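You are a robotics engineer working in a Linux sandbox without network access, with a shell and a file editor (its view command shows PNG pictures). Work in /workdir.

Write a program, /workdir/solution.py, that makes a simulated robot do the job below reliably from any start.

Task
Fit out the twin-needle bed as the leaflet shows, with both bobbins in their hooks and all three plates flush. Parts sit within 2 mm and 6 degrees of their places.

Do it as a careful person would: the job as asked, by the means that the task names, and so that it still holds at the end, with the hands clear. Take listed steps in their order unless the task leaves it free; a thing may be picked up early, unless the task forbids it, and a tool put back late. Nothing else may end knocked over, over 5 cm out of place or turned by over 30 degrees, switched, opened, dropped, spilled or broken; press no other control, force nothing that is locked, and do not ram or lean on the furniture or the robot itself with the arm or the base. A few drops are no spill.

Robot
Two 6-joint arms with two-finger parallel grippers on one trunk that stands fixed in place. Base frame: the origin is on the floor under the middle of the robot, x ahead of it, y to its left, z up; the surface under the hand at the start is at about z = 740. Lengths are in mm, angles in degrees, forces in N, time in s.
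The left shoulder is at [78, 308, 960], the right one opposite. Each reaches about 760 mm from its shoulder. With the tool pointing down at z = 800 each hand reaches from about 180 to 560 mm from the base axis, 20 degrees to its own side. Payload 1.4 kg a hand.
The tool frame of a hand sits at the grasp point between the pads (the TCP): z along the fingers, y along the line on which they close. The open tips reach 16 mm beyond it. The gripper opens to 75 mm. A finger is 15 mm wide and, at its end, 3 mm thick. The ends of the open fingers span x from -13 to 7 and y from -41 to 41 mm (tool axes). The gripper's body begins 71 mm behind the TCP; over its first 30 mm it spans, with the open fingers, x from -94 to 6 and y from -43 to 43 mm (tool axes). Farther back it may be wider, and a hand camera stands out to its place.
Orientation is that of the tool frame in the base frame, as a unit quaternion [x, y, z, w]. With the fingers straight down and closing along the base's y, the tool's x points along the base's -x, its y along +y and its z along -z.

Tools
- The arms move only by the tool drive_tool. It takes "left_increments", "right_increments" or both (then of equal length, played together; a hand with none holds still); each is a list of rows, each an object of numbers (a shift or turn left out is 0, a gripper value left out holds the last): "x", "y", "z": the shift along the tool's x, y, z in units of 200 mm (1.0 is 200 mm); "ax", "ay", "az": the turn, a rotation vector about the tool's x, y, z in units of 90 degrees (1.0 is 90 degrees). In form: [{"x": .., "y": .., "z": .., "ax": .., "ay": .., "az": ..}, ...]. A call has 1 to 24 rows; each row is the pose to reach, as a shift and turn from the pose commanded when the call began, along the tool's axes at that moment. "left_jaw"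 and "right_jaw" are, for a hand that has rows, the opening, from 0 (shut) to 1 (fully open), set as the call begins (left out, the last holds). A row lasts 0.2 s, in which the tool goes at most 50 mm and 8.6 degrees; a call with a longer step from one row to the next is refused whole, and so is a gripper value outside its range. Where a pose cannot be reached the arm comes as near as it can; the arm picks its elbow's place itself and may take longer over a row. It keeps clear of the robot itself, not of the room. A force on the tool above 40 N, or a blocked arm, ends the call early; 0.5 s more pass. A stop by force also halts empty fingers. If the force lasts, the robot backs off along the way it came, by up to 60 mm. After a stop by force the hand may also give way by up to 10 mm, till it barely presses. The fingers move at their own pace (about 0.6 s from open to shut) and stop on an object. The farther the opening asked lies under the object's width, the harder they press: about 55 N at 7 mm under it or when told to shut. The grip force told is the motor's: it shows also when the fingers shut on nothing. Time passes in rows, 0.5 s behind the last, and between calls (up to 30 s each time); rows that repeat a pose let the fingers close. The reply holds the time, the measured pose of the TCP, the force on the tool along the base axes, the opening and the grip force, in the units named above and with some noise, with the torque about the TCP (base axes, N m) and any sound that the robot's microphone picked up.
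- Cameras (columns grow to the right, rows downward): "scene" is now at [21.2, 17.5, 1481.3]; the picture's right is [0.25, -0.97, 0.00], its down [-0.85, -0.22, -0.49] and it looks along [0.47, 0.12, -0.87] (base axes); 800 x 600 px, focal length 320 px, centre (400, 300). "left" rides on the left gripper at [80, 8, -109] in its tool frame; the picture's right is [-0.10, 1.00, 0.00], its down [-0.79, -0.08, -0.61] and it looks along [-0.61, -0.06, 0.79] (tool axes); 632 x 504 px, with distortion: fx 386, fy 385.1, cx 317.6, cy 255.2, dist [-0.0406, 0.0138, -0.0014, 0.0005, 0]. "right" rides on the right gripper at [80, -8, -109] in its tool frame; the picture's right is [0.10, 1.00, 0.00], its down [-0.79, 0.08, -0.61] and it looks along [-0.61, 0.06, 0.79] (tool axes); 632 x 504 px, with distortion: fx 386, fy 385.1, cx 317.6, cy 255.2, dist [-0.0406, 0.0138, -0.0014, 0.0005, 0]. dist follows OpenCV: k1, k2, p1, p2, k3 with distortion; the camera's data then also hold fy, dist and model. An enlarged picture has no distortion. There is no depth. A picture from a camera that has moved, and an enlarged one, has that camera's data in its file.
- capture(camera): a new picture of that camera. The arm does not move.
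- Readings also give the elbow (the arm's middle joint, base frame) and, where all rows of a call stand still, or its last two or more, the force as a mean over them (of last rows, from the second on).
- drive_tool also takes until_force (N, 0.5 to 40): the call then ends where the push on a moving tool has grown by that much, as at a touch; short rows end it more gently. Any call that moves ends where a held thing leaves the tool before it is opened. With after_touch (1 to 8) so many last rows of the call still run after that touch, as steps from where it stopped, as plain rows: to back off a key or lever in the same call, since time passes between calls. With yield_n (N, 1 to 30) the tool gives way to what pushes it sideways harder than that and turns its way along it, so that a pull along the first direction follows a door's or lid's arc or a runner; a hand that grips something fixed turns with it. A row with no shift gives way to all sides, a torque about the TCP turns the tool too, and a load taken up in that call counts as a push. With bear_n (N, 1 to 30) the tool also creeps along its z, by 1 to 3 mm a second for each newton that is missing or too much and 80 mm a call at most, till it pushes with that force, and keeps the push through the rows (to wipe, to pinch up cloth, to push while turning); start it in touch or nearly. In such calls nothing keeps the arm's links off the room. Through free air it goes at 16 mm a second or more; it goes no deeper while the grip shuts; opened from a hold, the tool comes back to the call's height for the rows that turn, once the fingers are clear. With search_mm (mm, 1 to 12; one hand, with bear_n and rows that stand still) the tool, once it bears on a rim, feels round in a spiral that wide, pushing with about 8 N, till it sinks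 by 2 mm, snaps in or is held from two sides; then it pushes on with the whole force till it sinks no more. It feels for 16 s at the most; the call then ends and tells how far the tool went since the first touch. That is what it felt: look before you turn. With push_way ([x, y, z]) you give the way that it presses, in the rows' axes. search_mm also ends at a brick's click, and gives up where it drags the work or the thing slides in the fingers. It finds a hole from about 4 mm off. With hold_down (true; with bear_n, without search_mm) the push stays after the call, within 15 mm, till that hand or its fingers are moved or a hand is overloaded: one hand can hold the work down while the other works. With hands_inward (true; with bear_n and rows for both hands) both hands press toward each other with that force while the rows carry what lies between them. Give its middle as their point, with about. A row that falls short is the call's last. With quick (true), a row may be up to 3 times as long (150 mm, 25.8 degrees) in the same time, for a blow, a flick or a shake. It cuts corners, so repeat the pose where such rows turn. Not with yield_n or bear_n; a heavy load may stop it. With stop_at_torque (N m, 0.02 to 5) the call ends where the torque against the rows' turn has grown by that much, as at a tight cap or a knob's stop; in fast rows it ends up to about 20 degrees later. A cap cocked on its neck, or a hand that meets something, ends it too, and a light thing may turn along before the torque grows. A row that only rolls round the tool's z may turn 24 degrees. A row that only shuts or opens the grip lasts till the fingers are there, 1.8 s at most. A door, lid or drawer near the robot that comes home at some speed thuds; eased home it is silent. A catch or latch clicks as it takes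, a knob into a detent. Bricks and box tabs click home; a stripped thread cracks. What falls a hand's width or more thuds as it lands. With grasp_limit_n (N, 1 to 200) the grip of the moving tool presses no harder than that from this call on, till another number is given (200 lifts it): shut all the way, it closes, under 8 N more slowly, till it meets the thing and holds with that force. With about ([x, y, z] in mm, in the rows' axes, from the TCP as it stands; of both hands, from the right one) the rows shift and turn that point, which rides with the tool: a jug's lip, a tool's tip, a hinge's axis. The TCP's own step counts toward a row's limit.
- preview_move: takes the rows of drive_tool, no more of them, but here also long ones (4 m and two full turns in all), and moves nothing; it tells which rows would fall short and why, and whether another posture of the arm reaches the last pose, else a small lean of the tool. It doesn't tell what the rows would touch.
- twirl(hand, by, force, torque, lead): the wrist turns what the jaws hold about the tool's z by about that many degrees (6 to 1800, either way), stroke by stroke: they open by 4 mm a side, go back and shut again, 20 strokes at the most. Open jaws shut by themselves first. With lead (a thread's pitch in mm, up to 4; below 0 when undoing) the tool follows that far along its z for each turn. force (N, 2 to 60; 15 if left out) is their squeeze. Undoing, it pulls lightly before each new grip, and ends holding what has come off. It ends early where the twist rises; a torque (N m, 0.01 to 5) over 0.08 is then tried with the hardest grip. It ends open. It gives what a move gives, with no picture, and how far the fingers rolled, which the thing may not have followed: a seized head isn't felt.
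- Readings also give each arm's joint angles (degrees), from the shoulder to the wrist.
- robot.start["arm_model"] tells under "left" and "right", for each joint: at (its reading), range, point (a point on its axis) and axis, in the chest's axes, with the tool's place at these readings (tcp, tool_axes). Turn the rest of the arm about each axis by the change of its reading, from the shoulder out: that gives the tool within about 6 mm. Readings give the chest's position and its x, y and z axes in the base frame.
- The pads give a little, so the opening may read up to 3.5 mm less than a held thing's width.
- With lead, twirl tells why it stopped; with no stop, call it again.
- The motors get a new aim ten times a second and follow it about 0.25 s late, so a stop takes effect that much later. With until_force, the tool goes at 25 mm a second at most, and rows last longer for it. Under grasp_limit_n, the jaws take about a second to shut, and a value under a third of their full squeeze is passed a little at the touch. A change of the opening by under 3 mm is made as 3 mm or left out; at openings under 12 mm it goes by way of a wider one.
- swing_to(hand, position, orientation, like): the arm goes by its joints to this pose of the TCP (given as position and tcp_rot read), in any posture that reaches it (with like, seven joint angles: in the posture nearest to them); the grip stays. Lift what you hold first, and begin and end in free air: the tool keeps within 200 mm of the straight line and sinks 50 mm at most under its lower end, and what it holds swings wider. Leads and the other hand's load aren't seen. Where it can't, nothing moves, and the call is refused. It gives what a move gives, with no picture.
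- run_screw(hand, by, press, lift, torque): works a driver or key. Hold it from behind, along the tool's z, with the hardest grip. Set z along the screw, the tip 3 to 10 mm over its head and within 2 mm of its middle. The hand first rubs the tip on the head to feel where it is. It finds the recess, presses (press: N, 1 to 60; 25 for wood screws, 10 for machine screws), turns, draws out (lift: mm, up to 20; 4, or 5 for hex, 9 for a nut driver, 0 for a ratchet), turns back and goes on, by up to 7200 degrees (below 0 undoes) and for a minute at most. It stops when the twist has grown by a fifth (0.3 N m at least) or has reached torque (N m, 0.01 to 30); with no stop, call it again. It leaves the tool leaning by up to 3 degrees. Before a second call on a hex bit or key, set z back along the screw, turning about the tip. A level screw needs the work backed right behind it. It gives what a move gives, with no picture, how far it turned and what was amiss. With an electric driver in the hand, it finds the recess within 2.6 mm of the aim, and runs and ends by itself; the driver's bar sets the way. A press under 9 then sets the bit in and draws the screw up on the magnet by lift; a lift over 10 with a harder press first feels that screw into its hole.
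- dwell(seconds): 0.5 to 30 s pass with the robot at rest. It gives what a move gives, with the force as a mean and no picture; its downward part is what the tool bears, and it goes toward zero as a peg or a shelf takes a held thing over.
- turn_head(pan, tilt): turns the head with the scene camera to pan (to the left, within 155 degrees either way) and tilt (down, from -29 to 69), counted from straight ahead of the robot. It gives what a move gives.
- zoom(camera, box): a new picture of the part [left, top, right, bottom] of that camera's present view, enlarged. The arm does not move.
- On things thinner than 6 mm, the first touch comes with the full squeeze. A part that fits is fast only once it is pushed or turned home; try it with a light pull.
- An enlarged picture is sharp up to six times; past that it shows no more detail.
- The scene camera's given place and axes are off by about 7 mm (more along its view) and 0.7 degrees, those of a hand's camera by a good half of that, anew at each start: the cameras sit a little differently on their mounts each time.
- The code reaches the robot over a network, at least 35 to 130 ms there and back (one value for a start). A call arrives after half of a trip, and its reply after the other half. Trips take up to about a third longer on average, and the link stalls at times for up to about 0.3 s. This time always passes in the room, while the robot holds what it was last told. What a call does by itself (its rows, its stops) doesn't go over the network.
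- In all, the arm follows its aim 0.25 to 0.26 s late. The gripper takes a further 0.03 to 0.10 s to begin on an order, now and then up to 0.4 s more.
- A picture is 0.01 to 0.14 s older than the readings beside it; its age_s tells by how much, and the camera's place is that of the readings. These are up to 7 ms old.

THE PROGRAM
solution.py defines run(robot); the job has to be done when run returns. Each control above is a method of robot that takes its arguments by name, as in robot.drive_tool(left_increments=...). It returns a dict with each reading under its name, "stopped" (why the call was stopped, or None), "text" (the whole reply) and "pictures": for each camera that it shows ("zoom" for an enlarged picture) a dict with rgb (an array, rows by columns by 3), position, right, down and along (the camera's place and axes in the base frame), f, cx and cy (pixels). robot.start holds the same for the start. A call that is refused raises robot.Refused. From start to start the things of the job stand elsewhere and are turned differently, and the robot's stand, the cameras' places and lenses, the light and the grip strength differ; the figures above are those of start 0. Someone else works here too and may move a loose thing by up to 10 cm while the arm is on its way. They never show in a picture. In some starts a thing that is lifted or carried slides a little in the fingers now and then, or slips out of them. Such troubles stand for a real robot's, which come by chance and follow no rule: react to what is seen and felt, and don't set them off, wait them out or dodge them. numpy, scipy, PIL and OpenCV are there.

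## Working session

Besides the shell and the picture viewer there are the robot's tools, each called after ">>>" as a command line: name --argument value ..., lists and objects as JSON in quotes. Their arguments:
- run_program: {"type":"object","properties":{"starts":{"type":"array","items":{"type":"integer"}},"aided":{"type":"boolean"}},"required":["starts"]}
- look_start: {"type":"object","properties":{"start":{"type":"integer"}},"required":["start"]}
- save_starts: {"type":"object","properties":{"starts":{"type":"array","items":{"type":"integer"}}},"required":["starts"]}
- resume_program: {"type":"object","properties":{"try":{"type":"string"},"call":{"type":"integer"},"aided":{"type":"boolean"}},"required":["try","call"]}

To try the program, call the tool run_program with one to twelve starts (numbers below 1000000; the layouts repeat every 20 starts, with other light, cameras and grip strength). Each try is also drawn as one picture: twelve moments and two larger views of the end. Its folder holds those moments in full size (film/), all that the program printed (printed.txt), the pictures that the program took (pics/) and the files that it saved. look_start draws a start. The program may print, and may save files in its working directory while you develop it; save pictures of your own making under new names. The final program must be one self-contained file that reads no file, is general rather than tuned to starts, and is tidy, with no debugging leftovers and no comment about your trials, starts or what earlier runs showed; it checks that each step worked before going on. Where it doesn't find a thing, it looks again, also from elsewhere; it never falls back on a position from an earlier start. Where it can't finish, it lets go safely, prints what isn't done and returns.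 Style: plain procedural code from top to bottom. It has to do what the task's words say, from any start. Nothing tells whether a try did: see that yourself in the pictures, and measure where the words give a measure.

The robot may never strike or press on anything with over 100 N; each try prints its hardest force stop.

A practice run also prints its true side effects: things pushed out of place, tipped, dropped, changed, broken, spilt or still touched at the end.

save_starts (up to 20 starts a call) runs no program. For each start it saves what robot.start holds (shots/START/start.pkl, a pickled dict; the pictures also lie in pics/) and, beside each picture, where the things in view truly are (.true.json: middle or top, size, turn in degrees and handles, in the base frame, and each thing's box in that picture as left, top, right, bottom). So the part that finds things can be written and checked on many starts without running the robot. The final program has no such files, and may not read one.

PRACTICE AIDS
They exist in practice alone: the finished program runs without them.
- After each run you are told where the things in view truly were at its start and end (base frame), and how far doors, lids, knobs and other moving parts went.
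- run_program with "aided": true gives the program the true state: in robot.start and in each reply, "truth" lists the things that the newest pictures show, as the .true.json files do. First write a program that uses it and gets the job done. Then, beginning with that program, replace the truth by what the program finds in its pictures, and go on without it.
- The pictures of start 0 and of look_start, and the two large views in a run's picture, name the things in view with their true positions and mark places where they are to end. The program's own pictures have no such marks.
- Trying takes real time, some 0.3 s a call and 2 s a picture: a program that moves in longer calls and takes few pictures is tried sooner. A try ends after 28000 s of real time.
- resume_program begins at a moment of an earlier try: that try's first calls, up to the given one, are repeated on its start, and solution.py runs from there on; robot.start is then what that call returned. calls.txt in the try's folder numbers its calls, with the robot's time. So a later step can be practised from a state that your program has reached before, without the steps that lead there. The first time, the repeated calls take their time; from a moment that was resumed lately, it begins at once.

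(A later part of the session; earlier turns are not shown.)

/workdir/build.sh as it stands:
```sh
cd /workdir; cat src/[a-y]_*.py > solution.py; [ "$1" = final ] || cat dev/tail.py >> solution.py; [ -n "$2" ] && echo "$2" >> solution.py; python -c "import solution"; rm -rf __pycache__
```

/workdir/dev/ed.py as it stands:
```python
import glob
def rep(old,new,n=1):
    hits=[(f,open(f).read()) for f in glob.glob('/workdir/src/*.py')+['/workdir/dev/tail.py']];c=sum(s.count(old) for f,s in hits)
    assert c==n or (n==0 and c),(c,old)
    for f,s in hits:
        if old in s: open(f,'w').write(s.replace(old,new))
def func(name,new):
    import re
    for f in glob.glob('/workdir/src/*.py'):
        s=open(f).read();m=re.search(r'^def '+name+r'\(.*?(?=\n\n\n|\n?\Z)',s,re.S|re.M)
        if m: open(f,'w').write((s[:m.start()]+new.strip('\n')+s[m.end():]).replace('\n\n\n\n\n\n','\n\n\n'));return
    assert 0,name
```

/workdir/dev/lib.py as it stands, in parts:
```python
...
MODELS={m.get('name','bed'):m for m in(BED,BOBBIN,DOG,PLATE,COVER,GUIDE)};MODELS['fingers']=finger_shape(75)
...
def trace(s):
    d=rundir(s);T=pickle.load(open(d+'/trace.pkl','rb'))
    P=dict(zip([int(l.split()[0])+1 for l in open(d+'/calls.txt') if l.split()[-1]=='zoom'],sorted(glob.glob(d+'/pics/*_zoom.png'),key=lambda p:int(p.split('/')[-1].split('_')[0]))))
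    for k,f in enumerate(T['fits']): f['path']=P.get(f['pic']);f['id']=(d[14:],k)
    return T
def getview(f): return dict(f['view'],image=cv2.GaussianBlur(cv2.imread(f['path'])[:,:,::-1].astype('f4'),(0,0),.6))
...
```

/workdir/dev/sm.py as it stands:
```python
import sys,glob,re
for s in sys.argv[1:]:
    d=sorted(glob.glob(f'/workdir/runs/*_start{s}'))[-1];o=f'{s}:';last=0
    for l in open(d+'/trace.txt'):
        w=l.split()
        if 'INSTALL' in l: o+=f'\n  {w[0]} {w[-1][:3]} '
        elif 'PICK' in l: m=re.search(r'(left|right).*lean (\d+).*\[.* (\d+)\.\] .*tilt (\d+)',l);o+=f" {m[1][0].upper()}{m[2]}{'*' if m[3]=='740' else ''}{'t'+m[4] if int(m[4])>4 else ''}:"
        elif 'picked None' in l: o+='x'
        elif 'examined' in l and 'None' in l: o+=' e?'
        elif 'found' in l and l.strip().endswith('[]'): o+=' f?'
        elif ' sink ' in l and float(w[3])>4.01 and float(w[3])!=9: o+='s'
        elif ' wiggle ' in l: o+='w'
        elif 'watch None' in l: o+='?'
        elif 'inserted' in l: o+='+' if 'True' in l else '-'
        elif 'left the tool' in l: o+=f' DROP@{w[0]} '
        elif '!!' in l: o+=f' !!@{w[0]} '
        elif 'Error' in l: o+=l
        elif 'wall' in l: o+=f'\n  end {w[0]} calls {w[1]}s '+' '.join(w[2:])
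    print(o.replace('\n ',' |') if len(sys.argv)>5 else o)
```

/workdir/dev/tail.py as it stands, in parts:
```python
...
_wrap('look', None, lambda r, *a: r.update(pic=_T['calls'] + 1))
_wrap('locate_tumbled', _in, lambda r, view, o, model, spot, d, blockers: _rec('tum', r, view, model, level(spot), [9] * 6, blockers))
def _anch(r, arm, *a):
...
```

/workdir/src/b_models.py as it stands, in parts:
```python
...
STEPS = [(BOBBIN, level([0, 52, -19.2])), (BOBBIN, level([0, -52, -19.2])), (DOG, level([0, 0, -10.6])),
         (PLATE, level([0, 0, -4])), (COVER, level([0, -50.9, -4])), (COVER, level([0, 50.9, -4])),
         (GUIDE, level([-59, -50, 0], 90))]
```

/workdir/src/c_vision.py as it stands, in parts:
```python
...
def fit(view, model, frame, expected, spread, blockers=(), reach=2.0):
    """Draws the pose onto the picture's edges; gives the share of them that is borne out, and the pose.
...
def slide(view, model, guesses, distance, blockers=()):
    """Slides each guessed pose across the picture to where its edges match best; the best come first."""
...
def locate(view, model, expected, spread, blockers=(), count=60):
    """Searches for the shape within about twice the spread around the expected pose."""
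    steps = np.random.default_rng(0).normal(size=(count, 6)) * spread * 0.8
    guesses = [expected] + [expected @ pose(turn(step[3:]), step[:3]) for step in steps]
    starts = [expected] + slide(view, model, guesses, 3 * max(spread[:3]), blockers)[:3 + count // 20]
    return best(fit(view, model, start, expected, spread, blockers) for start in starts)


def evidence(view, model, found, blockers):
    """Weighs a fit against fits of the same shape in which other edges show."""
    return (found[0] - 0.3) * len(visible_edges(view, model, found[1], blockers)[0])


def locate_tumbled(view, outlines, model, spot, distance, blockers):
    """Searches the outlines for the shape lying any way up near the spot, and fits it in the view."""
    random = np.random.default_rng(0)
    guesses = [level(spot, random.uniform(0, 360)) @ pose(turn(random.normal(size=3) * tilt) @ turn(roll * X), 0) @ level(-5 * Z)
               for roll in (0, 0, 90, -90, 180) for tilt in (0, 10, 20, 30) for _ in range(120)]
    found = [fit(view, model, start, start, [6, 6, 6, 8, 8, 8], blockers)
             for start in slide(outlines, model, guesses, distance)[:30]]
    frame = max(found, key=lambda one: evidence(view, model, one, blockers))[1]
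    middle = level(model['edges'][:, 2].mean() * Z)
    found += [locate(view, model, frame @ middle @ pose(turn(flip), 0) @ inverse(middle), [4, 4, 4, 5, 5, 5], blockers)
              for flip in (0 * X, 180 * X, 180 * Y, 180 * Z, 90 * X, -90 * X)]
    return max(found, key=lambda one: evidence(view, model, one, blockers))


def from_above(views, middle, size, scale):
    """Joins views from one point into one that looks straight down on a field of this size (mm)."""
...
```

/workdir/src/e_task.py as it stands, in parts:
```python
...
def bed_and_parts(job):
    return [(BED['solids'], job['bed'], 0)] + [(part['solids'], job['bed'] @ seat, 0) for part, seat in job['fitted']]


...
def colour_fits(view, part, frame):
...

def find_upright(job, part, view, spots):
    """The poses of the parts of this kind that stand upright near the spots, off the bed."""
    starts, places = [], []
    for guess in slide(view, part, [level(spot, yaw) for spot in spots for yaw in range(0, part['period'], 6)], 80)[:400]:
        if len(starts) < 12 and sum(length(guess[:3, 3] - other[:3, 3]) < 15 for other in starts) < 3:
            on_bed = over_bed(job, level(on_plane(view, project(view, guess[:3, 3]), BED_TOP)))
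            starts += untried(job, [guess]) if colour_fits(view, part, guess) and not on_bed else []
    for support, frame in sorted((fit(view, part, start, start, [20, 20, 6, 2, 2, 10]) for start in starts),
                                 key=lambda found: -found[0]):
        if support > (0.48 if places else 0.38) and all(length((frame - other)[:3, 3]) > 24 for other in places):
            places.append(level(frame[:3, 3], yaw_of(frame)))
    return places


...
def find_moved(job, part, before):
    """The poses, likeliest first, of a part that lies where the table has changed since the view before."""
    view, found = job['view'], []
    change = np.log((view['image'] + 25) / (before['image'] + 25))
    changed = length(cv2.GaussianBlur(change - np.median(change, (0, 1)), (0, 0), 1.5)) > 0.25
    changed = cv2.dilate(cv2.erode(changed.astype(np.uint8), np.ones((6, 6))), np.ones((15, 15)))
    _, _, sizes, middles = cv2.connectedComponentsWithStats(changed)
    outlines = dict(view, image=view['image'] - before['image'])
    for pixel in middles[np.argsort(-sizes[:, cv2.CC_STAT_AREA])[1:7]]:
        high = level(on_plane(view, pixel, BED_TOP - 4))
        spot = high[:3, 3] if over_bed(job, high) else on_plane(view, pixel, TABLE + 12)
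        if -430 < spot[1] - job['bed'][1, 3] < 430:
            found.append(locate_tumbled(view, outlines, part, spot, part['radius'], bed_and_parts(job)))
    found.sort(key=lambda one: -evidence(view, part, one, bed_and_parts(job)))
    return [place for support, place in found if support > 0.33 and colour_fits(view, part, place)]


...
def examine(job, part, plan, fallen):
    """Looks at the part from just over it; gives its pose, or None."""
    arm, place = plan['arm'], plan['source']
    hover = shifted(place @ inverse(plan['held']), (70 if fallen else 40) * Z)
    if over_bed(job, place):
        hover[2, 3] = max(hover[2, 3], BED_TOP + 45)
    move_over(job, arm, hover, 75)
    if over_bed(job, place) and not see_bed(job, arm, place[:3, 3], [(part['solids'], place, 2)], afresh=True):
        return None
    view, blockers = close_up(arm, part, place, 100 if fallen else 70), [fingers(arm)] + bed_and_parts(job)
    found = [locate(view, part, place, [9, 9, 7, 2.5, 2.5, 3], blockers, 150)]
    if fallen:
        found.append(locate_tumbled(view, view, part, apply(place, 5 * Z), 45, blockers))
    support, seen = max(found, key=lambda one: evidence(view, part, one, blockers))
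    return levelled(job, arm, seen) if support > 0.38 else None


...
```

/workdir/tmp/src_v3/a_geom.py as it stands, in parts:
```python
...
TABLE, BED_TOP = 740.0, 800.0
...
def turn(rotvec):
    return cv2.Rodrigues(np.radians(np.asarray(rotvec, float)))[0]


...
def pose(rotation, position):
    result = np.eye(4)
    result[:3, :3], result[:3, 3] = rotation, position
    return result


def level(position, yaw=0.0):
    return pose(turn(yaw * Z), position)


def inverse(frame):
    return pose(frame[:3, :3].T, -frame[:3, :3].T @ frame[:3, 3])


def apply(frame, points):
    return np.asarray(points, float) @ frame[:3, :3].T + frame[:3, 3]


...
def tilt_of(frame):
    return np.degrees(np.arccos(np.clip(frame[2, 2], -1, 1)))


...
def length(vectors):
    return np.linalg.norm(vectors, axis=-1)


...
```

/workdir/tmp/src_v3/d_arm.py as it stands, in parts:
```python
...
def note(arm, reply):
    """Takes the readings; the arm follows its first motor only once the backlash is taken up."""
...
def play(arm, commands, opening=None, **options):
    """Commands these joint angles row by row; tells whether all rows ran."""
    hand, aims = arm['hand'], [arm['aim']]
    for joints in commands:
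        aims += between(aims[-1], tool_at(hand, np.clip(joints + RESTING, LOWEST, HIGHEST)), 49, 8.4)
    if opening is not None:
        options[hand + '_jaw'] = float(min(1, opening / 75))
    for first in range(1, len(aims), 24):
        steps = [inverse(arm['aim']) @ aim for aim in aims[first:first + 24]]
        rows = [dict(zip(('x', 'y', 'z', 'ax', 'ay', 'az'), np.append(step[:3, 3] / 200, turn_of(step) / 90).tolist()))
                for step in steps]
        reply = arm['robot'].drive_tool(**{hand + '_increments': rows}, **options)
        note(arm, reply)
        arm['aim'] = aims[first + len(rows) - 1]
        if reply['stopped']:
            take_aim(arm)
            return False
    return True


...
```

```bash
cd /workdir/dev && python - <<'E'
from ed import *
func('locate_tumbled','')
rep('''def find_upright(job, part, view, spots):''','''def could_be(job, part, view, place):
    """Whether a loose part may lie in this pose: of the right colour, within the work, and not one already fitted."""
    taken = any(other is part and length((job['bed'] @ seat - place)[:2, 3]) < 8 for other, seat in job['fitted'])
    lowest = apply(place, part['edges'][:, :3])[:, 2].min()
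    return not taken and TABLE - 20 < lowest < BED_TOP + 15 and colour_fits(view, part, place)


def likeliest(job, part, view, fits, blockers):
    """The fit with the most edges borne out among those that could be the part; its support is 0 if none could."""
    fits = [(support * could_be(job, part, view, place), place) for support, place in fits]
    return max(fits, key=lambda found: (found[0] > 0, evidence(view, part, found, blockers)))


def locate_tumbled(job, part, view, outlines, spot, distance, blockers):
    """Searches the outlines, seen from above, for the part lying any way up near the spot, and fits it in the view."""
    random = np.random.default_rng(0)
    guesses = [pose(turn(random.uniform(0, 360) * Z) @ turn(random.normal(size=3) * tilt) @ turn(roll * X), spot) @ level(-5 * Z)
               for roll in (0, 0, 90, -90, 180) for tilt in (0, 10, 20, 30) for _ in range(120)]
    starts = sorted(slide(outlines, part, guesses, distance)[:1500], key=lambda start: not could_be(job, part, view, start))
    fits = [fit(view, part, start, start, [6, 6, 6, 8, 8, 8], blockers) for start in starts[:30]]
    middle = level(part['edges'][:, 2].mean() * Z)
    pivot = likeliest(job, part, view, fits, blockers)[1] @ middle
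    fits += [locate(view, part, pivot @ pose(turn(flip), 0) @ inverse(middle), [4, 4, 4, 5, 5, 5], blockers)
             for flip in (0 * X, 180 * X, 180 * Y, 180 * Z, 90 * X, -90 * X)]
    return likeliest(job, part, view, fits, blockers)


def find_upright(job, part, view, spots):''')
rep('''locate_tumbled(view, outlines, part, spot, part['radius'], bed_and_parts(job))''','''locate_tumbled(job, part, view, outlines, spot, part['radius'], bed_and_parts(job))''')
rep('''if support > 0.33 and colour_fits(view, part, place)]''','''if support > 0.33]''')
rep('''    found = [locate(view, part, place, [9, 9, 7, 2.5, 2.5, 3], blockers, 150)]
    if fallen:
        found.append(locate_tumbled(view, view, part, apply(place, 5 * Z), 45, blockers))
    support, seen = max(found, key=lambda one: evidence(view, part, one, blockers))
''','''    fits, spot = [locate(view, part, place, [9, 9, 7, 2.5, 2.5, 3], blockers, 150)], apply(place, 5 * Z)
    if fallen:
        fits.append(locate_tumbled(job, part, view, from_above([view], spot, [200, 200], 3), spot, 45, blockers))
    support, seen = likeliest(job, part, view, fits, blockers)
''')
rep('''lambda r, view, o, model, spot, d, blockers: _rec''','''lambda r, job, model, view, o, spot, d, blockers: _rec''')
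E
grep -n -B3 -A3 "def from_above" ../src/c_vision.py
cat > t32.py <<'E'
from lib import *
import os,sys
for d in sys.argv[1:]:
    T=trace(d);bed=T['surveys'][-1]['bed']
    for f in T['fits']:
        if f['spread']==[9]*6:
            m=MODELS[f['model']];v=getview(f);spot=f['expected'][:3,3];job=dict(bed=bed,fitted=STEPS[:len(f['blockers'])-2]);t=time.time()
            s,g=locate_tumbled(job,m,v,from_above([v],spot,[200,200],3),spot,45,f['blockers'])
            print(f['id'],f['model'][-5:],'old %.2f'%f['support'],f['seen'][:3,3].round(),round(tilt_of(f['seen'])),'new %.2f'%s,g[:3,3].round(),round(tilt_of(g)),'%.0fs'%(time.time()-t),flush=True)
E
(python t32.py 017_start21 > ../tmp/o1 & python t32.py 017_start25 015_start20 015_start32 > ../tmp/o2; wait; cat ../tmp/o1 ../tmp/o2)
```

```text
152-    return (found[0] - 0.3) * len(visible_edges(view, model, found[1], blockers)[0])
153-
154-
155:def from_above(views, middle, size, scale):
156-    """Joins views from one point into one that looks straight down on a field of this size (mm)."""
157-    eye, corner = views[0]['pose'][:3, 3], middle[:2] + np.divide(size, 2)
158-    rows, columns = np.mgrid[:int(size[0] * scale), :int(size[1] * scale)].astype(np.float32)
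('017_start21', 17) obbin old 0.56 [368.   4. 741.] 0 new 0.56 [368.   4. 741.] 0 4s
('017_start21', 38) obbin old 0.61 [585.  49. 856.] 140 new 0.28 [526.  22. 804.] 144 4s
('017_start21', 46) obbin old 0.51 [614.  90. 840.] 95 new 0.00 [584. 101. 797.] 53 4s
('017_start21', 53) obbin old 0.51 [622. 100. 834.] 85 new 0.00 [580.  86. 796.] 53 4s
('017_start21', 60) obbin old 0.45 [623.  89. 834.] 94 new 0.00 [585.  80. 805.] 126 5s
('017_start21', 67) obbin old 0.55 [584.  69. 846.] 43 new 0.00 [583. 104. 796.] 56 4s
('017_start21', 75) obbin old 0.63 [567. 117. 782.] 39 new 0.00 [571.  57. 780.] 117 5s
('017_start21', 87) obbin old 0.97 [561. 120. 784.] 2 new 0.36 [551. 126. 796.] 8 4s
('017_start21', 99) obbin old 0.93 [563. 119. 781.] 0 new 0.40 [558. 126. 790.] 5 5s
('017_start21', 127) d dog old 0.65 [370.   3. 739.] 0 new 0.65 [370.   3. 739.] 0 7s
('017_start21', 162) plate old 0.77 [424.  66. 744.] 178 new 0.78 [425.  66. 739.] 2 7s
('017_start21', 184) cover old 0.64 [408. 221. 745.] 9 new 0.66 [408. 221. 745.] 9 7s
('017_start21', 190) cover old 0.67 [403. 223. 745.] 9 new 0.67 [403. 223. 745.] 9 6s
('017_start21', 213) cover old 0.74 [509. 284. 750.] 7 new 0.74 [509. 284. 750.] 7 7s
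('017_start21', 233) guide old 0.60 [437.   8. 738.] 1 new 0.60 [437.   8. 738.] 1 7s
('017_start25', 11) obbin old 0.47 [438. -56. 749.] 176 new 0.47 [439. -56. 738.] 4 4s
('017_start25', 35) obbin old 0.42 [ 483. -119.  730.] 133 new 0.52 [ 550. -107.  761.] 2 4s
('017_start25', 38) obbin old 0.65 [553. -99. 756.] 0 new 0.64 [553. -99. 756.] 0 5s
('017_start25', 61) d dog old 0.75 [470. 106. 809.] 179 new 0.74 [470. 106. 809.] 179 6s
('017_start25', 69) d dog old 0.57 [363.  16. 742.] 2 new 0.57 [363.  16. 742.] 2 6s
('017_start25', 93) plate old 0.58 [370. 341. 755.] 0 new 0.58 [370. 341. 755.] 0 8sTraceback (most recent call last):
  File "/workdir/dev/t32.py", line 4, in <module>
    T=trace(d);bed=T['surveys'][-1]['bed']
                   ~^^^^^^^^^^^
KeyError: 'surveys'
```

```bash
cd /workdir/dev && python - <<'E'
from ed import *
rep('''    fits, spot = [locate(view, part, place, [9, 9, 7, 2.5, 2.5, 3], blockers, 150)], apply(place, 5 * Z)
    if fallen:
        fits.append(locate_tumbled(job, part, view, from_above([view], spot, [200, 200], 3), spot, 45, blockers))
    support, seen = likeliest(job, part, view, fits, blockers)
''','''    support, seen = locate(view, part, place, [9, 9, 7, 2.5, 2.5, 3], blockers, 150)
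    if fallen:
        spot = apply(place, 5 * Z)
        tumbled = locate_tumbled(job, part, view, from_above([view], spot, [200, 200], 3), spot, 45, blockers)
        support, seen = likeliest(job, part, view, [(support, seen), tumbled], blockers)
''')
rep('''        reply = arm['robot'].drive_tool(**{hand + '_increments': rows}, **options)
        note(arm, reply)
''','''        try:
            reply = arm['robot'].drive_tool(**{hand + '_increments': rows}, **options)
        except arm['robot'].Refused:
            return False
        note(arm, reply)
''')
E
cd .. && sh build.sh dev "CAP = 1100"
```

```text
(no output)
```

>>> run_program --starts '[28,29,30,31]'

```text
start 28: the program ran to its end; ended at 547 s after 399 calls; force stops 0; side effects: none; picture: runs/018_start28/film.png
truly, at the start (base frame, mm): topstitch bobbin middle [427.0, -164.0, 762.0], turned -118.0 degrees; hook cover middle [385.0, 325.0, 765.0], turned -2.0 degrees; topstitch bobbin middle [480.0, -193.0, 762.0], turned -118.0 degrees; hook cover middle [485.0, 321.0, 765.0], turned -2.0 degrees; twin feed dog middle [374.0, -136.0, 762.0], turned -28.0 degrees; brass throat plate middle [295.0, 328.0, 759.0], turned -2.0 degrees; edge guide middle [317.0, -105.0, 758.0], turned -118.0 degrees; bobbin board middle [396.0, -148.0, 750.0], turned -118.0 degrees; plate board middle [395.0, 325.0, 748.0], turned -92.0 degrees
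truly, at the end (base frame, mm): topstitch bobbin middle [550.0, 162.0, 787.0], turned -70.0 degrees; hook cover middle [550.0, 160.0, 804.0], turned -90.0 degrees; topstitch bobbin middle [550.0, 58.0, 787.0], turned -87.0 degrees; hook cover middle [550.0, 59.0, 804.0], turned -90.0 degrees; twin feed dog middle [550.0, 110.0, 794.0], turned 90.0 degrees; brass throat plate middle [550.0, 110.0, 798.0], turned -90.0 degrees; edge guide middle [491.0, 61.0, 809.0], turned -90.0 degrees; plate board middle [395.0, 325.0, 748.0], turned -92.0 degrees; tension disc middle [550.0, -515.0, 759.0], turned -90.0 degrees; bobbin board middle [396.0, -148.0, 750.0], turned -118.0 degrees; tension disc middle [610.0, -515.0, 759.0], turned -90.0 degrees; disc board middle [610.0, -575.0, 750.0], turned -90.0 degrees; felt washer middle [670.0, -515.0, 759.0], turned -90.0 degrees
truly, parts that move: blue kit box lid flap turns from 90 (shut) to 0 (open) degrees: 0 at the start, 0 to 0 on the way, 0 at the end
The bed is fitted out.

start 29: the program ran to its end; ended at 551 s after 385 calls; force stops 0; side effects: none; picture: runs/018_start29/film.png
truly, at the start (base frame, mm): topstitch bobbin middle [449.0, -145.0, 762.0], turned -84.0 degrees; hook cover middle [448.0, 337.0, 765.0], turned 15.0 degrees; topstitch bobbin middle [508.0, -139.0, 762.0], turned -84.0 degrees; hook cover middle [545.0, 363.0, 765.0], turned 15.0 degrees; twin feed dog middle [389.0, -150.0, 762.0], turned 6.0 degrees; brass throat plate middle [361.0, 315.0, 759.0], turned 15.0 degrees; edge guide middle [324.0, -156.0, 758.0], turned -84.0 degrees; bobbin board middle [414.0, -148.0, 750.0], turned -84.0 degrees; plate board middle [458.0, 340.0, 748.0], turned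 -75.0 degrees; tension disc middle [550.0, -515.0, 759.0], turned -90.0 degrees
truly, at the end (base frame, mm): hook cover middle [550.0, 59.0, 804.0], turned -90.0 degrees; hook cover middle [550.0, 161.0, 804.0], turned 90.0 degrees; twin feed dog middle [550.0, 110.0, 794.0], turned 91.0 degrees; brass throat plate middle [550.0, 110.0, 798.0], turned 90.0 degrees; edge guide middle [491.0, 61.0, 809.0], turned -91.0 degrees; plate board middle [458.0, 340.0, 748.0], turned -75.0 degrees; tension disc middle [550.0, -515.0, 759.0], turned -90.0 degrees; bobbin board middle [414.0, -148.0, 750.0], turned -84.0 degrees; tension disc middle [610.0, -515.0, 759.0], turned -90.0 degrees; disc board middle [610.0, -575.0, 750.0], turned -90.0 degrees; felt washer middle [670.0, -515.0, 759.0], turned -90.0 degrees
truly, parts that move: blue kit box lid flap turns from 90 (shut) to 0 (open) degrees: 0 at the start, 0 to 0 on the way, 0 at the end
The bed is fitted out.

start 30: the program ran to its end; ended at 790 s after 529 calls; force stops 0; side effects: none; picture: runs/018_start30/film.png
truly, at the start (base frame, mm): topstitch bobbin middle [556.0, -237.0, 762.0], turned -111.0 degrees; hook cover middle [411.0, 286.0, 765.0], turned -3.0 degrees; topstitch bobbin middle [611.0, -258.0, 762.0], turned -111.0 degrees; hook cover middle [511.0, 281.0, 765.0], turned -3.0 degrees; twin feed dog middle [500.0, -215.0, 762.0], turned -21.0 degrees; brass throat plate middle [322.0, 290.0, 759.0], turned -3.0 degrees; edge guide middle [439.0, -191.0, 758.0], turned -111.0 degrees; bobbin board middle [523.0, -224.0, 750.0], turned -111.0 degrees; plate board middle [421.0, 285.0, 748.0], turned -93.0 degrees; tension disc middle [600.0, -565.0,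 759.0], turned -90.0 degrees
truly, at the end (base frame, mm): hook cover middle [600.0, 9.0, 804.0], turned 90.0 degrees; hook cover middle [600.0, 111.0, 804.0], turned 90.0 degrees; twin feed dog middle [600.0, 60.0, 794.0], turned 90.0 degrees; brass throat plate middle [600.0, 60.0, 798.0], turned 90.0 degrees; edge guide middle [541.0, 10.0, 809.0], turned -90.0 degrees; plate board middle [421.0, 285.0, 748.0], turned -93.0 degrees; bobbin board middle [523.0, -225.0, 750.0], turned -111.0 degrees; tension disc middle [600.0, -565.0, 759.0], turned -90.0 degrees; tension disc middle [660.0, -565.0, 759.0], turned -90.0 degrees; disc board middle [660.0, -625.0, 750.0], turned -90.0 degrees
truly, parts that move: blue kit box lid flap turns from 90 (shut) to 0 (open) degrees: 0 at the start, 0 to 0 on the way, 0 at the end
The bed is fitted out.

start 31: the program ran to its end; ended at 533 s after 355 calls; force stops 0; side effects: none; picture: runs/018_start31/film.png
truly, at the start (base frame, mm): topstitch bobbin middle [488.0, 4.0, 762.0], turned -97.0 degrees; hook cover middle [434.0, 427.0, 765.0], turned 10.0 degrees; topstitch bobbin middle [548.0, -3.0, 762.0], turned -97.0 degrees; hook cover middle [533.0, 444.0, 765.0], turned 10.0 degrees; twin feed dog middle [429.0, 11.0, 762.0], turned -7.0 degrees; brass throat plate middle [346.0, 411.0, 759.0], turned 10.0 degrees; edge guide middle [364.0, 20.0, 758.0], turned -97.0 degrees; bobbin board middle [454.0, 8.0, 750.0], turned -97.0 degrees; plate board middle [444.0, 429.0, 748.0], turned -80.0 degrees; leaflet middle [749.0, 320.0, 873.0], turned -90.0 degrees
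truly, at the end (base frame, mm): topstitch bobbin middle [549.0, 262.0, 787.0], turned -59.0 degrees; hook cover middle [550.0, 159.0, 804.0], turned -90.0 degrees; topstitch bobbin middle [550.0, 158.0, 787.0], turned -97.0 degrees; hook cover middle [550.0, 260.0, 804.0], turned -90.0 degrees; twin feed dog middle [550.0, 210.0, 794.0], turned 90.0 degrees; brass throat plate middle [550.0, 210.0, 798.0], turned -90.0 degrees; edge guide middle [491.0, 161.0, 809.0], turned -90.0 degrees; plate board middle [444.0, 429.0, 748.0], turned -80.0 degrees; tension disc middle [550.0, -415.0, 759.0], turned -90.0 degrees; tension disc middle [610.0, -415.0, 759.0], turned -90.0 degrees; disc board middle [610.0, -475.0, 750.0], turned -90.0 degrees; felt washer middle [670.0, -415.0, 759.0], turned -90.0 degrees
truly, parts that move: blue kit box lid flap turns from 90 (shut) to 0 (open) degrees: 0 at the start, 0 to 0 on the way, 0 at the end
The bed is fitted out.
```

```bash
cd /workdir && python dev/sm.py 28 29 30 31
```

```text
28:
  23 bob  L34:s+
  63 bob  R34:sssw+
  143 dog  L34:s+
  185 pla  L22:sw+
  232 cov  L30:sww+
  283 cov  L18:sw+
  349 gui  L18:s+
  end 399 calls 547s wall 524 cpu 65
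29:
  23 bob  L34:s+
  63 bob  R34:s+
  110 dog  L30:ss+
  180 pla  L22:sw+
  218 cov  L26: DROP@241 - L30:sw+
  293 cov  L18:sw+
  338 gui  L22:s+
  end 385 calls 551s wall 533 cpu 82
30:
  23 bob  R14*: L34:sw+
  107 bob  R38:ssww+
  178 dog  R14*: L38:sswwsww+
  311 pla  L34:sw+
  369 cov  L42:sw+
  412 cov  L34:sw+
  474 gui  R34:sw+
  end 529 calls 790s wall 723 cpu 75
31:
  23 bob  L18:s+
  71 bob  L30:s+
  121 dog  L14:ss+
  173 pla  L14:sw+
  216 cov  L14:sw+
  264 cov  L14:sw+
  317 gui  L14:s+
  end 355 calls 533s wall 490 cpu 63
```

View /workdir/runs/018_start31/film.png

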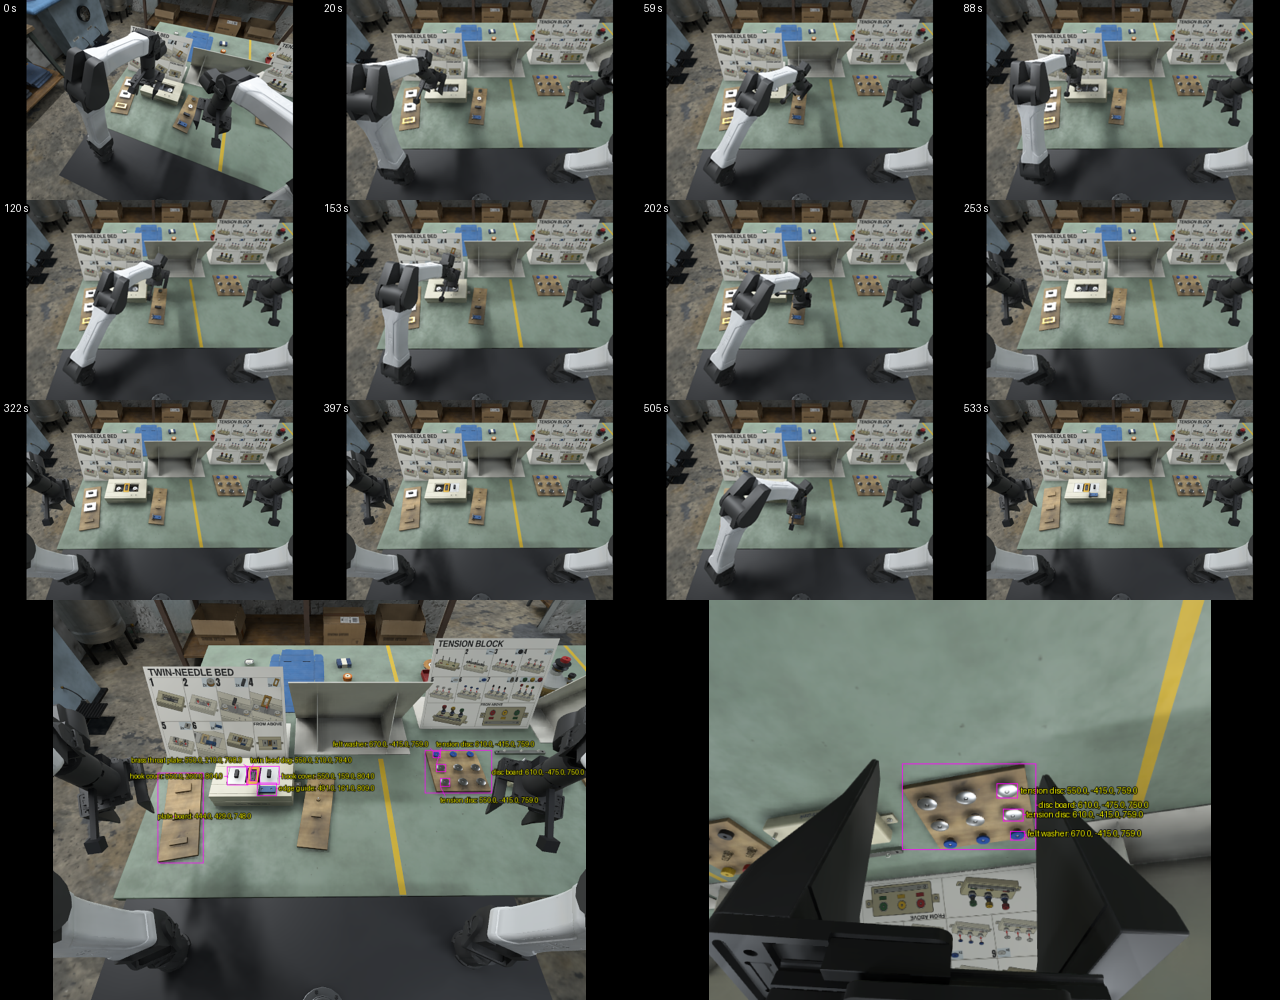

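>>> run_program --starts '[33,34,35,36,37,39,40,41,42,52]'

```text
start 33: the program ran to its end; ended at 655 s after 452 calls; force stops 0; side effects: none; picture: runs/019_start33/film.png
truly, at the start (base frame, mm): topstitch bobbin middle [546.0, -160.0, 762.0], turned -119.0 degrees; hook cover middle [445.0, 319.0, 765.0], turned -3.0 degrees; topstitch bobbin middle [599.0, -189.0, 762.0], turned -119.0 degrees; hook cover middle [545.0, 313.0, 765.0], turned -3.0 degrees; twin feed dog middle [494.0, -131.0, 762.0], turned -29.0 degrees; brass throat plate middle [355.0, 324.0, 759.0], turned -3.0 degrees; edge guide middle [438.0, -98.0, 758.0], turned -119.0 degrees; plate board middle [455.0, 318.0, 748.0], turned -93.0 degrees; bobbin board middle [516.0, -143.0, 750.0], turned -119.0 degrees; tension disc middle [550.0, -515.0, 759.0], turned -90.0 degrees
truly, at the end (base frame, mm): hook cover middle [550.0, 59.0, 804.0], turned 90.0 degrees; hook cover middle [550.0, 161.0, 804.0], turned -90.0 degrees; twin feed dog middle [550.0, 110.0, 794.0], turned 91.0 degrees; brass throat plate middle [550.0, 110.0, 798.0], turned 90.0 degrees; edge guide middle [491.0, 61.0, 809.0], turned -90.0 degrees; plate board middle [455.0, 318.0, 748.0], turned -93.0 degrees; tension disc middle [550.0, -515.0, 759.0], turned -90.0 degrees; tension disc middle [610.0, -515.0, 759.0], turned -90.0 degrees; disc board middle [610.0, -575.0, 750.0], turned -90.0 degrees; felt washer middle [670.0, -515.0, 759.0], turned -90.0 degrees; bobbin board middle [516.0, -143.0, 750.0], turned -119.0 degrees
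truly, parts that move: blue kit box lid flap turns from 90 (shut) to 0 (open) degrees: 0 at the start, 0 to 0 on the way, 0 at the end
The bed is fitted out.

start 34: the program ran to its end; ended at 766 s after 475 calls; force stops 0; side effects: none; picture: runs/019_start34/film.png
truly, at the start (base frame, mm): topstitch bobbin middle [483.0, -124.0, 762.0], turned -121.0 degrees; hook cover middle [427.0, 324.0, 765.0], turned 10.0 degrees; topstitch bobbin middle [534.0, -155.0, 762.0], turned -121.0 degrees; hook cover middle [525.0, 342.0, 765.0], turned 10.0 degrees; twin feed dog middle [432.0, -92.0, 762.0], turned -31.0 degrees; brass throat plate middle [338.0, 307.0, 759.0], turned 10.0 degrees; edge guide middle [377.0, -58.0, 758.0], turned -121.0 degrees; bobbin board middle [453.0, -105.0, 750.0], turned -121.0 degrees; plate board middle [437.0, 325.0, 748.0], turned -80.0 degrees
truly, at the end (base frame, mm): hook cover middle [550.0, 59.0, 804.0], turned -90.0 degrees; hook cover middle [550.0, 161.0, 804.0], turned 90.0 degrees; twin feed dog middle [550.0, 110.0, 794.0], turned -90.0 degrees; brass throat plate middle [550.0, 110.0, 798.0], turned -90.0 degrees; edge guide middle [491.0, 60.0, 809.0], turned -90.0 degrees; plate board middle [437.0, 325.0, 748.0], turned -80.0 degrees; tension disc middle [550.0, -515.0, 759.0], turned -90.0 degrees; tension disc middle [610.0, -515.0, 759.0], turned -90.0 degrees; disc board middle [610.0, -575.0, 750.0], turned -90.0 degrees; bobbin board middle [453.0, -106.0, 750.0], turned -122.0 degrees; felt washer middle [670.0, -515.0, 759.0], turned -90.0 degrees
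truly, parts that move: blue kit box lid flap turns from 90 (shut) to 0 (open) degrees: 0 at the start, 0 to 0 on the way, 0 at the end
The bed is fitted out.

start 35: the program ran to its end; ended at 825 s after 602 calls; force stops 0; side effects: none; picture: runs/019_start35/film.png
truly, at the start (base frame, mm): topstitch bobbin middle [439.0, -101.0, 762.0], turned -124.0 degrees; hook cover middle [367.0, 279.0, 765.0], turned 12.0 degrees; topstitch bobbin middle [489.0, -134.0, 762.0], turned -124.0 degrees; hook cover middle [465.0, 300.0, 765.0], turned 12.0 degrees; twin feed dog middle [389.0, -68.0, 762.0], turned -34.0 degrees; brass throat plate middle [279.0, 260.0, 759.0], turned 12.0 degrees; edge guide middle [335.0, -31.0, 758.0], turned -124.0 degrees; bobbin board middle [410.0, -82.0, 750.0], turned -124.0 degrees; plate board middle [377.0, 281.0, 748.0], turned -78.0 degrees; tension disc middle [550.0, -515.0, 759.0], turned -90.0 degrees
truly, at the end (base frame, mm): hook cover middle [550.0, 59.0, 804.0], turned 90.0 degrees; hook cover middle [550.0, 161.0, 804.0], turned 90.0 degrees; twin feed dog middle [550.0, 110.0, 794.0], turned 90.0 degrees; brass throat plate middle [550.0, 110.0, 798.0], turned 90.0 degrees; edge guide middle [491.0, 60.0, 809.0], turned -90.0 degrees; plate board middle [377.0, 281.0, 748.0], turned -78.0 degrees; tension disc middle [550.0, -515.0, 759.0], turned -90.0 degrees; tension disc middle [610.0, -515.0, 759.0], turned -90.0 degrees; disc board middle [610.0, -575.0, 750.0], turned -90.0 degrees; felt washer middle [670.0, -515.0, 759.0], turned -90.0 degrees; bobbin board middle [410.0, -81.0, 750.0], turned -124.0 degrees
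truly, parts that move: blue kit box lid flap turns from 90 (shut) to 0 (open) degrees: 0 at the start, 0 to 0 on the way, 0 at the end
The bed is fitted out.

start 36: the program ran to its end; ended at 726 s after 464 calls; force stops 0; side effects: none; picture: runs/019_start36/film.png
truly, at the start (base frame, mm): topstitch bobbin middle [512.0, -153.0, 762.0], turned -90.0 degrees; hook cover middle [352.0, 339.0, 765.0], turned -6.0 degrees; topstitch bobbin middle [572.0, -154.0, 762.0], turned -90.0 degrees; hook cover middle [451.0, 329.0, 765.0], turned -6.0 degrees; twin feed dog middle [452.0, -153.0, 762.0], turned 0.0 degrees; brass throat plate middle [262.0, 348.0, 759.0], turned -6.0 degrees; edge guide middle [387.0, -152.0, 758.0], turned -90.0 degrees; bobbin board middle [477.0, -153.0, 750.0], turned -90.0 degrees; plate board middle [362.0, 338.0, 748.0], turned -96.0 degrees
truly, at the end (base frame, mm): hook cover middle [550.0, 59.0, 804.0], turned -90.0 degrees; hook cover middle [550.0, 161.0, 804.0], turned -90.0 degrees; twin feed dog middle [550.0, 110.0, 794.0], turned 90.0 degrees; brass throat plate middle [550.0, 110.0, 798.0], turned 90.0 degrees; edge guide middle [491.0, 60.0, 809.0], turned -91.0 degrees; plate board middle [362.0, 338.0, 748.0], turned -96.0 degrees; tension disc middle [550.0, -515.0, 759.0], turned -90.0 degrees; tension disc middle [610.0, -515.0, 759.0], turned -90.0 degrees; bobbin board middle [477.0, -153.0, 750.0], turned -90.0 degrees; disc board middle [610.0, -575.0, 750.0], turned -90.0 degrees; felt washer middle [670.0, -515.0, 759.0], turned -90.0 degrees
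truly, parts that move: blue kit box lid flap turns from 90 (shut) to 0 (open) degrees: 0 at the start, 0 to 0 on the way, 0 at the end
The bed is fitted out.

start 37: the program ran to its end; ended at 777 s after 479 calls; force stops 0; side effects: none; picture: runs/019_start37/film.png
truly, at the start (base frame, mm): topstitch bobbin middle [525.0, -214.0, 762.0], turned -108.0 degrees; hook cover middle [389.0, 238.0, 765.0], turned 15.0 degrees; topstitch bobbin middle [582.0, -232.0, 762.0], turned -108.0 degrees; hook cover middle [485.0, 265.0, 765.0], turned 15.0 degrees; twin feed dog middle [468.0, -195.0, 762.0], turned -18.0 degrees; brass throat plate middle [302.0, 214.0, 759.0], turned 15.0 degrees; edge guide middle [406.0, -174.0, 758.0], turned -108.0 degrees; bobbin board middle [492.0, -203.0, 750.0], turned -108.0 degrees; plate board middle [398.0, 241.0, 748.0], turned -75.0 degrees
truly, at the end (base frame, mm): hook cover middle [550.0, 9.0, 804.0], turned 90.0 degrees; hook cover middle [550.0, 111.0, 804.0], turned 90.0 degrees; twin feed dog middle [550.0, 60.0, 794.0], turned 90.0 degrees; brass throat plate middle [550.0, 60.0, 798.0], turned 90.0 degrees; edge guide middle [491.0, 10.0, 809.0], turned -90.0 degrees; plate board middle [398.0, 241.0, 748.0], turned -75.0 degrees; tension disc middle [550.0, -565.0, 759.0], turned -90.0 degrees; bobbin board middle [492.0, -203.0, 750.0], turned -108.0 degrees; tension disc middle [610.0, -565.0, 759.0], turned -90.0 degrees; disc board middle [610.0, -625.0, 750.0], turned -90.0 degrees; felt washer middle [670.0, -565.0, 759.0], turned -90.0 degrees
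truly, parts that move: blue kit box lid flap turns from 90 (shut) to 0 (open) degrees: 0 at the start, 0 to 0 on the way, 0 at the end
The bed is fitted out.

start 39: the program ran to its end; ended at 674 s after 500 calls; force stops 0; side effects: none; picture: runs/019_start39/film.png
truly, at the start (base frame, mm): topstitch bobbin middle [485.0, -241.0, 762.0], turned -82.0 degrees; hook cover middle [426.0, 276.0, 765.0], turned -1.0 degrees; topstitch bobbin middle [545.0, -233.0, 762.0], turned -82.0 degrees; hook cover middle [525.0, 274.0, 765.0], turned -1.0 degrees; twin feed dog middle [426.0, -249.0, 762.0], turned 8.0 degrees; brass throat plate middle [336.0, 278.0, 759.0], turned -1.0 degrees; edge guide middle [361.0, -257.0, 758.0], turned -82.0 degrees; bobbin board middle [451.0, -245.0, 750.0], turned -82.0 degrees; plate board middle [435.0, 276.0, 748.0], turned -91.0 degrees; tension disc middle [550.0, -615.0, 759.0], turned -90.0 degrees
truly, at the end (base frame, mm): hook cover middle [550.0, -41.0, 804.0], turned -90.0 degrees; hook cover middle [550.0, 60.0, 804.0], turned -90.0 degrees; twin feed dog middle [550.0, 10.0, 794.0], turned 90.0 degrees; brass throat plate middle [550.0, 10.0, 798.0], turned -90.0 degrees; edge guide middle [491.0, -40.0, 809.0], turned -90.0 degrees; plate board middle [435.0, 276.0, 748.0], turned -91.0 degrees; bobbin board middle [451.0, -246.0, 750.0], turned -83.0 degrees; tension disc middle [550.0, -615.0, 759.0], turned -90.0 degrees; tension disc middle [610.0, -615.0, 759.0], turned -90.0 degrees
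truly, parts that move: blue kit box lid flap turns from 90 (shut) to 0 (open) degrees: 0 at the start, 0 to 0 on the way, 0 at the end
The bed is fitted out.

start 40: the program ran to its end; ended at 790 s after 540 calls; force stops 0; side effects: none; picture: runs/019_start40/film.png
truly, at the start (base frame, mm): topstitch bobbin middle [446.0, -134.0, 762.0], turned -98.0 degrees; hook cover middle [406.0, 343.0, 765.0], turned 3.0 degrees; topstitch bobbin middle [506.0, -142.0, 762.0], turned -98.0 degrees; hook cover middle [506.0, 348.0, 765.0], turned 3.0 degrees; twin feed dog middle [387.0, -126.0, 762.0], turned -8.0 degrees; brass throat plate middle [316.0, 338.0, 759.0], turned 3.0 degrees; edge guide middle [322.0, -117.0, 758.0], turned -98.0 degrees; bobbin board middle [411.0, -130.0, 750.0], turned -98.0 degrees; plate board middle [416.0, 343.0, 748.0], turned -87.0 degrees; tension disc middle [550.0, -515.0, 759.0], turned -90.0 degrees
truly, at the end (base frame, mm): hook cover middle [550.0, 161.0, 804.0], turned -90.0 degrees; hook cover middle [550.0, 59.0, 804.0], turned -90.0 degrees; twin feed dog middle [550.0, 110.0, 794.0], turned 90.0 degrees; brass throat plate middle [550.0, 110.0, 798.0], turned -90.0 degrees; edge guide middle [491.0, 61.0, 809.0], turned -90.0 degrees; plate board middle [416.0, 343.0, 748.0], turned -87.0 degrees; tension disc middle [550.0, -515.0, 759.0], turned -90.0 degrees; tension disc middle [610.0, -515.0, 759.0], turned -90.0 degrees; bobbin board middle [412.0, -130.0, 750.0], turned -98.0 degrees; disc board middle [610.0, -575.0, 750.0], turned -90.0 degrees; felt washer middle [670.0, -515.0, 759.0], turned -90.0 degrees
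truly, parts that move: blue kit box lid flap turns from 90 (shut) to 0 (open) degrees: 0 at the start, 0 to 0 on the way, 0 at the end
The bed is fitted out.

start 41: the program ran to its end; ended at 742 s after 487 calls; force stops 0; side effects: none; picture: runs/019_start41/film.png
truly, at the start (base frame, mm): topstitch bobbin middle [497.0, -155.0, 762.0], turned -104.0 degrees; hook cover middle [465.0, 282.0, 765.0], turned -1.0 degrees; topstitch bobbin middle [555.0, -170.0, 762.0], turned -104.0 degrees; hook cover middle [565.0, 280.0, 765.0], turned -1.0 degrees; twin feed dog middle [439.0, -140.0, 762.0], turned -14.0 degrees; brass throat plate middle [375.0, 284.0, 759.0], turned -1.0 degrees; edge guide middle [376.0, -124.0, 758.0], turned -104.0 degrees; bobbin board middle [463.0, -146.0, 750.0], turned -104.0 degrees; plate board middle [475.0, 282.0, 748.0], turned -91.0 degrees
truly, at the end (base frame, mm): hook cover middle [550.0, 9.0, 804.0], turned -90.0 degrees; hook cover middle [550.0, 111.0, 804.0], turned 90.0 degrees; twin feed dog middle [550.0, 60.0, 794.0], turned 90.0 degrees; brass throat plate middle [550.0, 60.0, 798.0], turned -90.0 degrees; edge guide middle [491.0, 10.0, 809.0], turned -90.0 degrees; plate board middle [475.0, 282.0, 748.0], turned -91.0 degrees; tension disc middle [550.0, -565.0, 759.0], turned -90.0 degrees; tension disc middle [610.0, -565.0, 759.0], turned -90.0 degrees; bobbin board middle [464.0, -147.0, 750.0], turned -104.0 degrees; disc board middle [610.0, -625.0, 750.0], turned -90.0 degrees; felt washer middle [670.0, -565.0, 759.0], turned -90.0 degrees
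truly, parts that move: blue kit box lid flap turns from 90 (shut) to 0 (open) degrees: 0 at the start, 0 to 0 on the way, 0 at the end
The bed is fitted out.

start 42: the program ran to its end; ended at 989 s after 689 calls; force stops 0; side effects: none; picture: runs/019_start42/film.png
truly, at the start (base frame, mm): topstitch bobbin middle [460.0, -176.0, 762.0], turned -109.0 degrees; hook cover middle [427.0, 312.0, 765.0], turned -6.0 degrees; topstitch bobbin middle [516.0, -196.0, 762.0], turned -109.0 degrees; hook cover middle [526.0, 301.0, 765.0], turned -6.0 degrees; twin feed dog middle [403.0, -157.0, 762.0], turned -19.0 degrees; brass throat plate middle [337.0, 322.0, 759.0], turned -6.0 degrees; edge guide middle [342.0, -135.0, 758.0], turned -109.0 degrees; bobbin board middle [427.0, -165.0, 750.0], turned -109.0 degrees; plate board middle [436.0, 311.0, 748.0], turned -96.0 degrees
truly, at the end (base frame, mm): hook cover middle [600.0, 9.0, 804.0], turned -90.0 degrees; hook cover middle [600.0, 110.0, 804.0], turned 90.0 degrees; twin feed dog middle [600.0, 60.0, 794.0], turned 90.0 degrees; brass throat plate middle [600.0, 60.0, 798.0], turned -90.0 degrees; edge guide middle [541.0, 11.0, 809.0], turned -90.0 degrees; plate board middle [436.0, 311.0, 748.0], turned -96.0 degrees; bobbin board middle [427.0, -165.0, 750.0], turned -109.0 degrees; tension disc middle [600.0, -565.0, 759.0], turned -90.0 degrees; tension disc middle [660.0, -565.0, 759.0], turned -90.0 degrees
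truly, parts that move: blue kit box lid flap turns from 90 (shut) to 0 (open) degrees: 0 at the start, 0 to 0 on the way, 0 at the end
The bed is fitted out.

start 52: the program ran to its end; ended at 670 s after 451 calls; force stops 0; side effects: none; picture: runs/019_start52/film.png
truly, at the start (base frame, mm): topstitch bobbin middle [570.0, -271.0, 762.0], turned -76.0 degrees; hook cover middle [482.0, 223.0, 765.0], turned 2.0 degrees; topstitch bobbin middle [629.0, -257.0, 762.0], turned -76.0 degrees; hook cover middle [581.0, 227.0, 765.0], turned 2.0 degrees; twin feed dog middle [512.0, -286.0, 762.0], turned 14.0 degrees; brass throat plate middle [392.0, 220.0, 759.0], turned 2.0 degrees; edge guide middle [449.0, -301.0, 758.0], turned -76.0 degrees; plate board middle [492.0, 223.0, 748.0], turned -88.0 degrees; bobbin board middle [536.0, -280.0, 750.0], turned -76.0 degrees
truly, at the end (base frame, mm): hook cover middle [600.0, -41.0, 804.0], turned -90.0 degrees; hook cover middle [600.0, 60.0, 804.0], turned -90.0 degrees; twin feed dog middle [600.0, 10.0, 794.0], turned 90.0 degrees; brass throat plate middle [600.0, 10.0, 798.0], turned 90.0 degrees; edge guide middle [541.0, -39.0, 809.0], turned -90.0 degrees; bobbin board middle [536.0, -280.0, 750.0], turned -76.0 degrees; plate board middle [492.0, 223.0, 748.0], turned -88.0 degrees; tension disc middle [600.0, -615.0, 759.0], turned -90.0 degrees
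truly, parts that move: blue kit box lid flap turns from 90 (shut) to 0 (open) degrees: 0 at the start, 0 to 0 on the way, 0 at the end
The bed is fitted out.
```

```bash
cd /workdir && python dev/sm.py 33 34 35 36 37 39 40 41 42 52
```

```text
33: | 23 bob  R22*: L22:s+ | 83 bob  R30*: L30:s+ | 150 dog  R14*: L26:s+ | 228 pla  L22:sw+ | 283 cov  L30:sww+ | 363 cov  L22:sw+ | 408 gui  L30:s+ | end 452 calls 656s wall 809 cpu 70
34: | 23 bob  L34:s+ | 63 bob  R34:s+ | 109 dog  R14*: L22:s+ | 172 pla  e? f? L18:x f? e? f? L14t5:sw+ | 325 cov  L26:sw+ | 374 cov  L18:sw+ | 426 gui  L14:sw+ | end 475 calls 766s wall 943 cpu 130
35: | 23 bob  L30:s+ | 69 bob  L38:s+ | 126 dog  L22:s+ | 169 pla  L22:sw+ | 219 cov  L26:swww+ | 272 cov  L18:swwwwwwswwwswww- L18:sw+ | 557 gui  L14:s+ | end 602 calls 824s wall 1106 cpu 77
36: | 23 bob  R14*: L18:x L18:s+ | 113 bob  R34:s+ | 150 dog  R14*: L22:s+ | 221 pla  L18: DROP@256 x L18t19:sw+ | 317 cov  L26:sww+ | 368 cov  L18:sw+ | 417 gui  R30:s+ | end 464 calls 726s wall 916 cpu 112
37: | 23 bob  R14*: L22:x L18:s+ | 109 bob  R34:s+ | 152 dog  R14*: e? L142*t176:x L26:s+ | 286 pla  L22:sw+ | 338 cov  L30:sw+ | 379 cov  L22:sw+ | 428 gui  R26:s+ | end 479 calls 777s wall 1012 cpu 130
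39: | 22 bob  R38:s+ | 66 bob  R26:s+ | 113 dog  R34:s+ | 173 pla  L30:sw+ | 237 cov  L14*: R30:sww+ | 307 cov  L26:swwwswwwsw+ | 447 gui  R18:s+ | end 500 calls 674s wall 906 cpu 72
40: | 23 bob  L34:s+ | 67 bob  R14*: e? L30:s+ | 142 dog  L30:s+ | 194 pla  L22:sw+ | 271 cov  L30:sw+ | 318 cov  L22: DROP@338 - L22t14: DROP@361 - L22:swwwsw+ | 494 gui  L18:s+ | end 540 calls 790s wall 1052 cpu 136
41: | 23 bob  R14*: L22:x L22:s+ | 103 bob  R30:s+ | 151 dog  R14*: L26:s+ | 229 pla  L22:sw+ | 291 cov  L30:sw+ | 346 cov  L18:sw+ | 429 gui  R26:ss+ | end 487 calls 742s wall 939 cpu 89
42: | 23 bob  R14*: e? L30:s+ | 105 bob  R14*: L38:s+ | 189 dog  R14*: L34:s+ | 268 pla  L34:swwwsw+ | 374 cov  L38:sw+ | 440 cov  L30:sw+ | 490 gui  L30:ssss- L30: DROP@604 - L30:sss+ | end 689 calls 989s wall 1257 cpu 121
52: | 24 bob  R14*: L34:s+ | 88 bob  R34:s+ | 144 dog  R42:s+ | 193 pla  L38:sw+ | 246 cov  L14*: R34:sw+ | 325 cov  L22*: L34:sw+ | 399 gui  R26:sw+ | end 451 calls 670s wall 818 cpu 72
```

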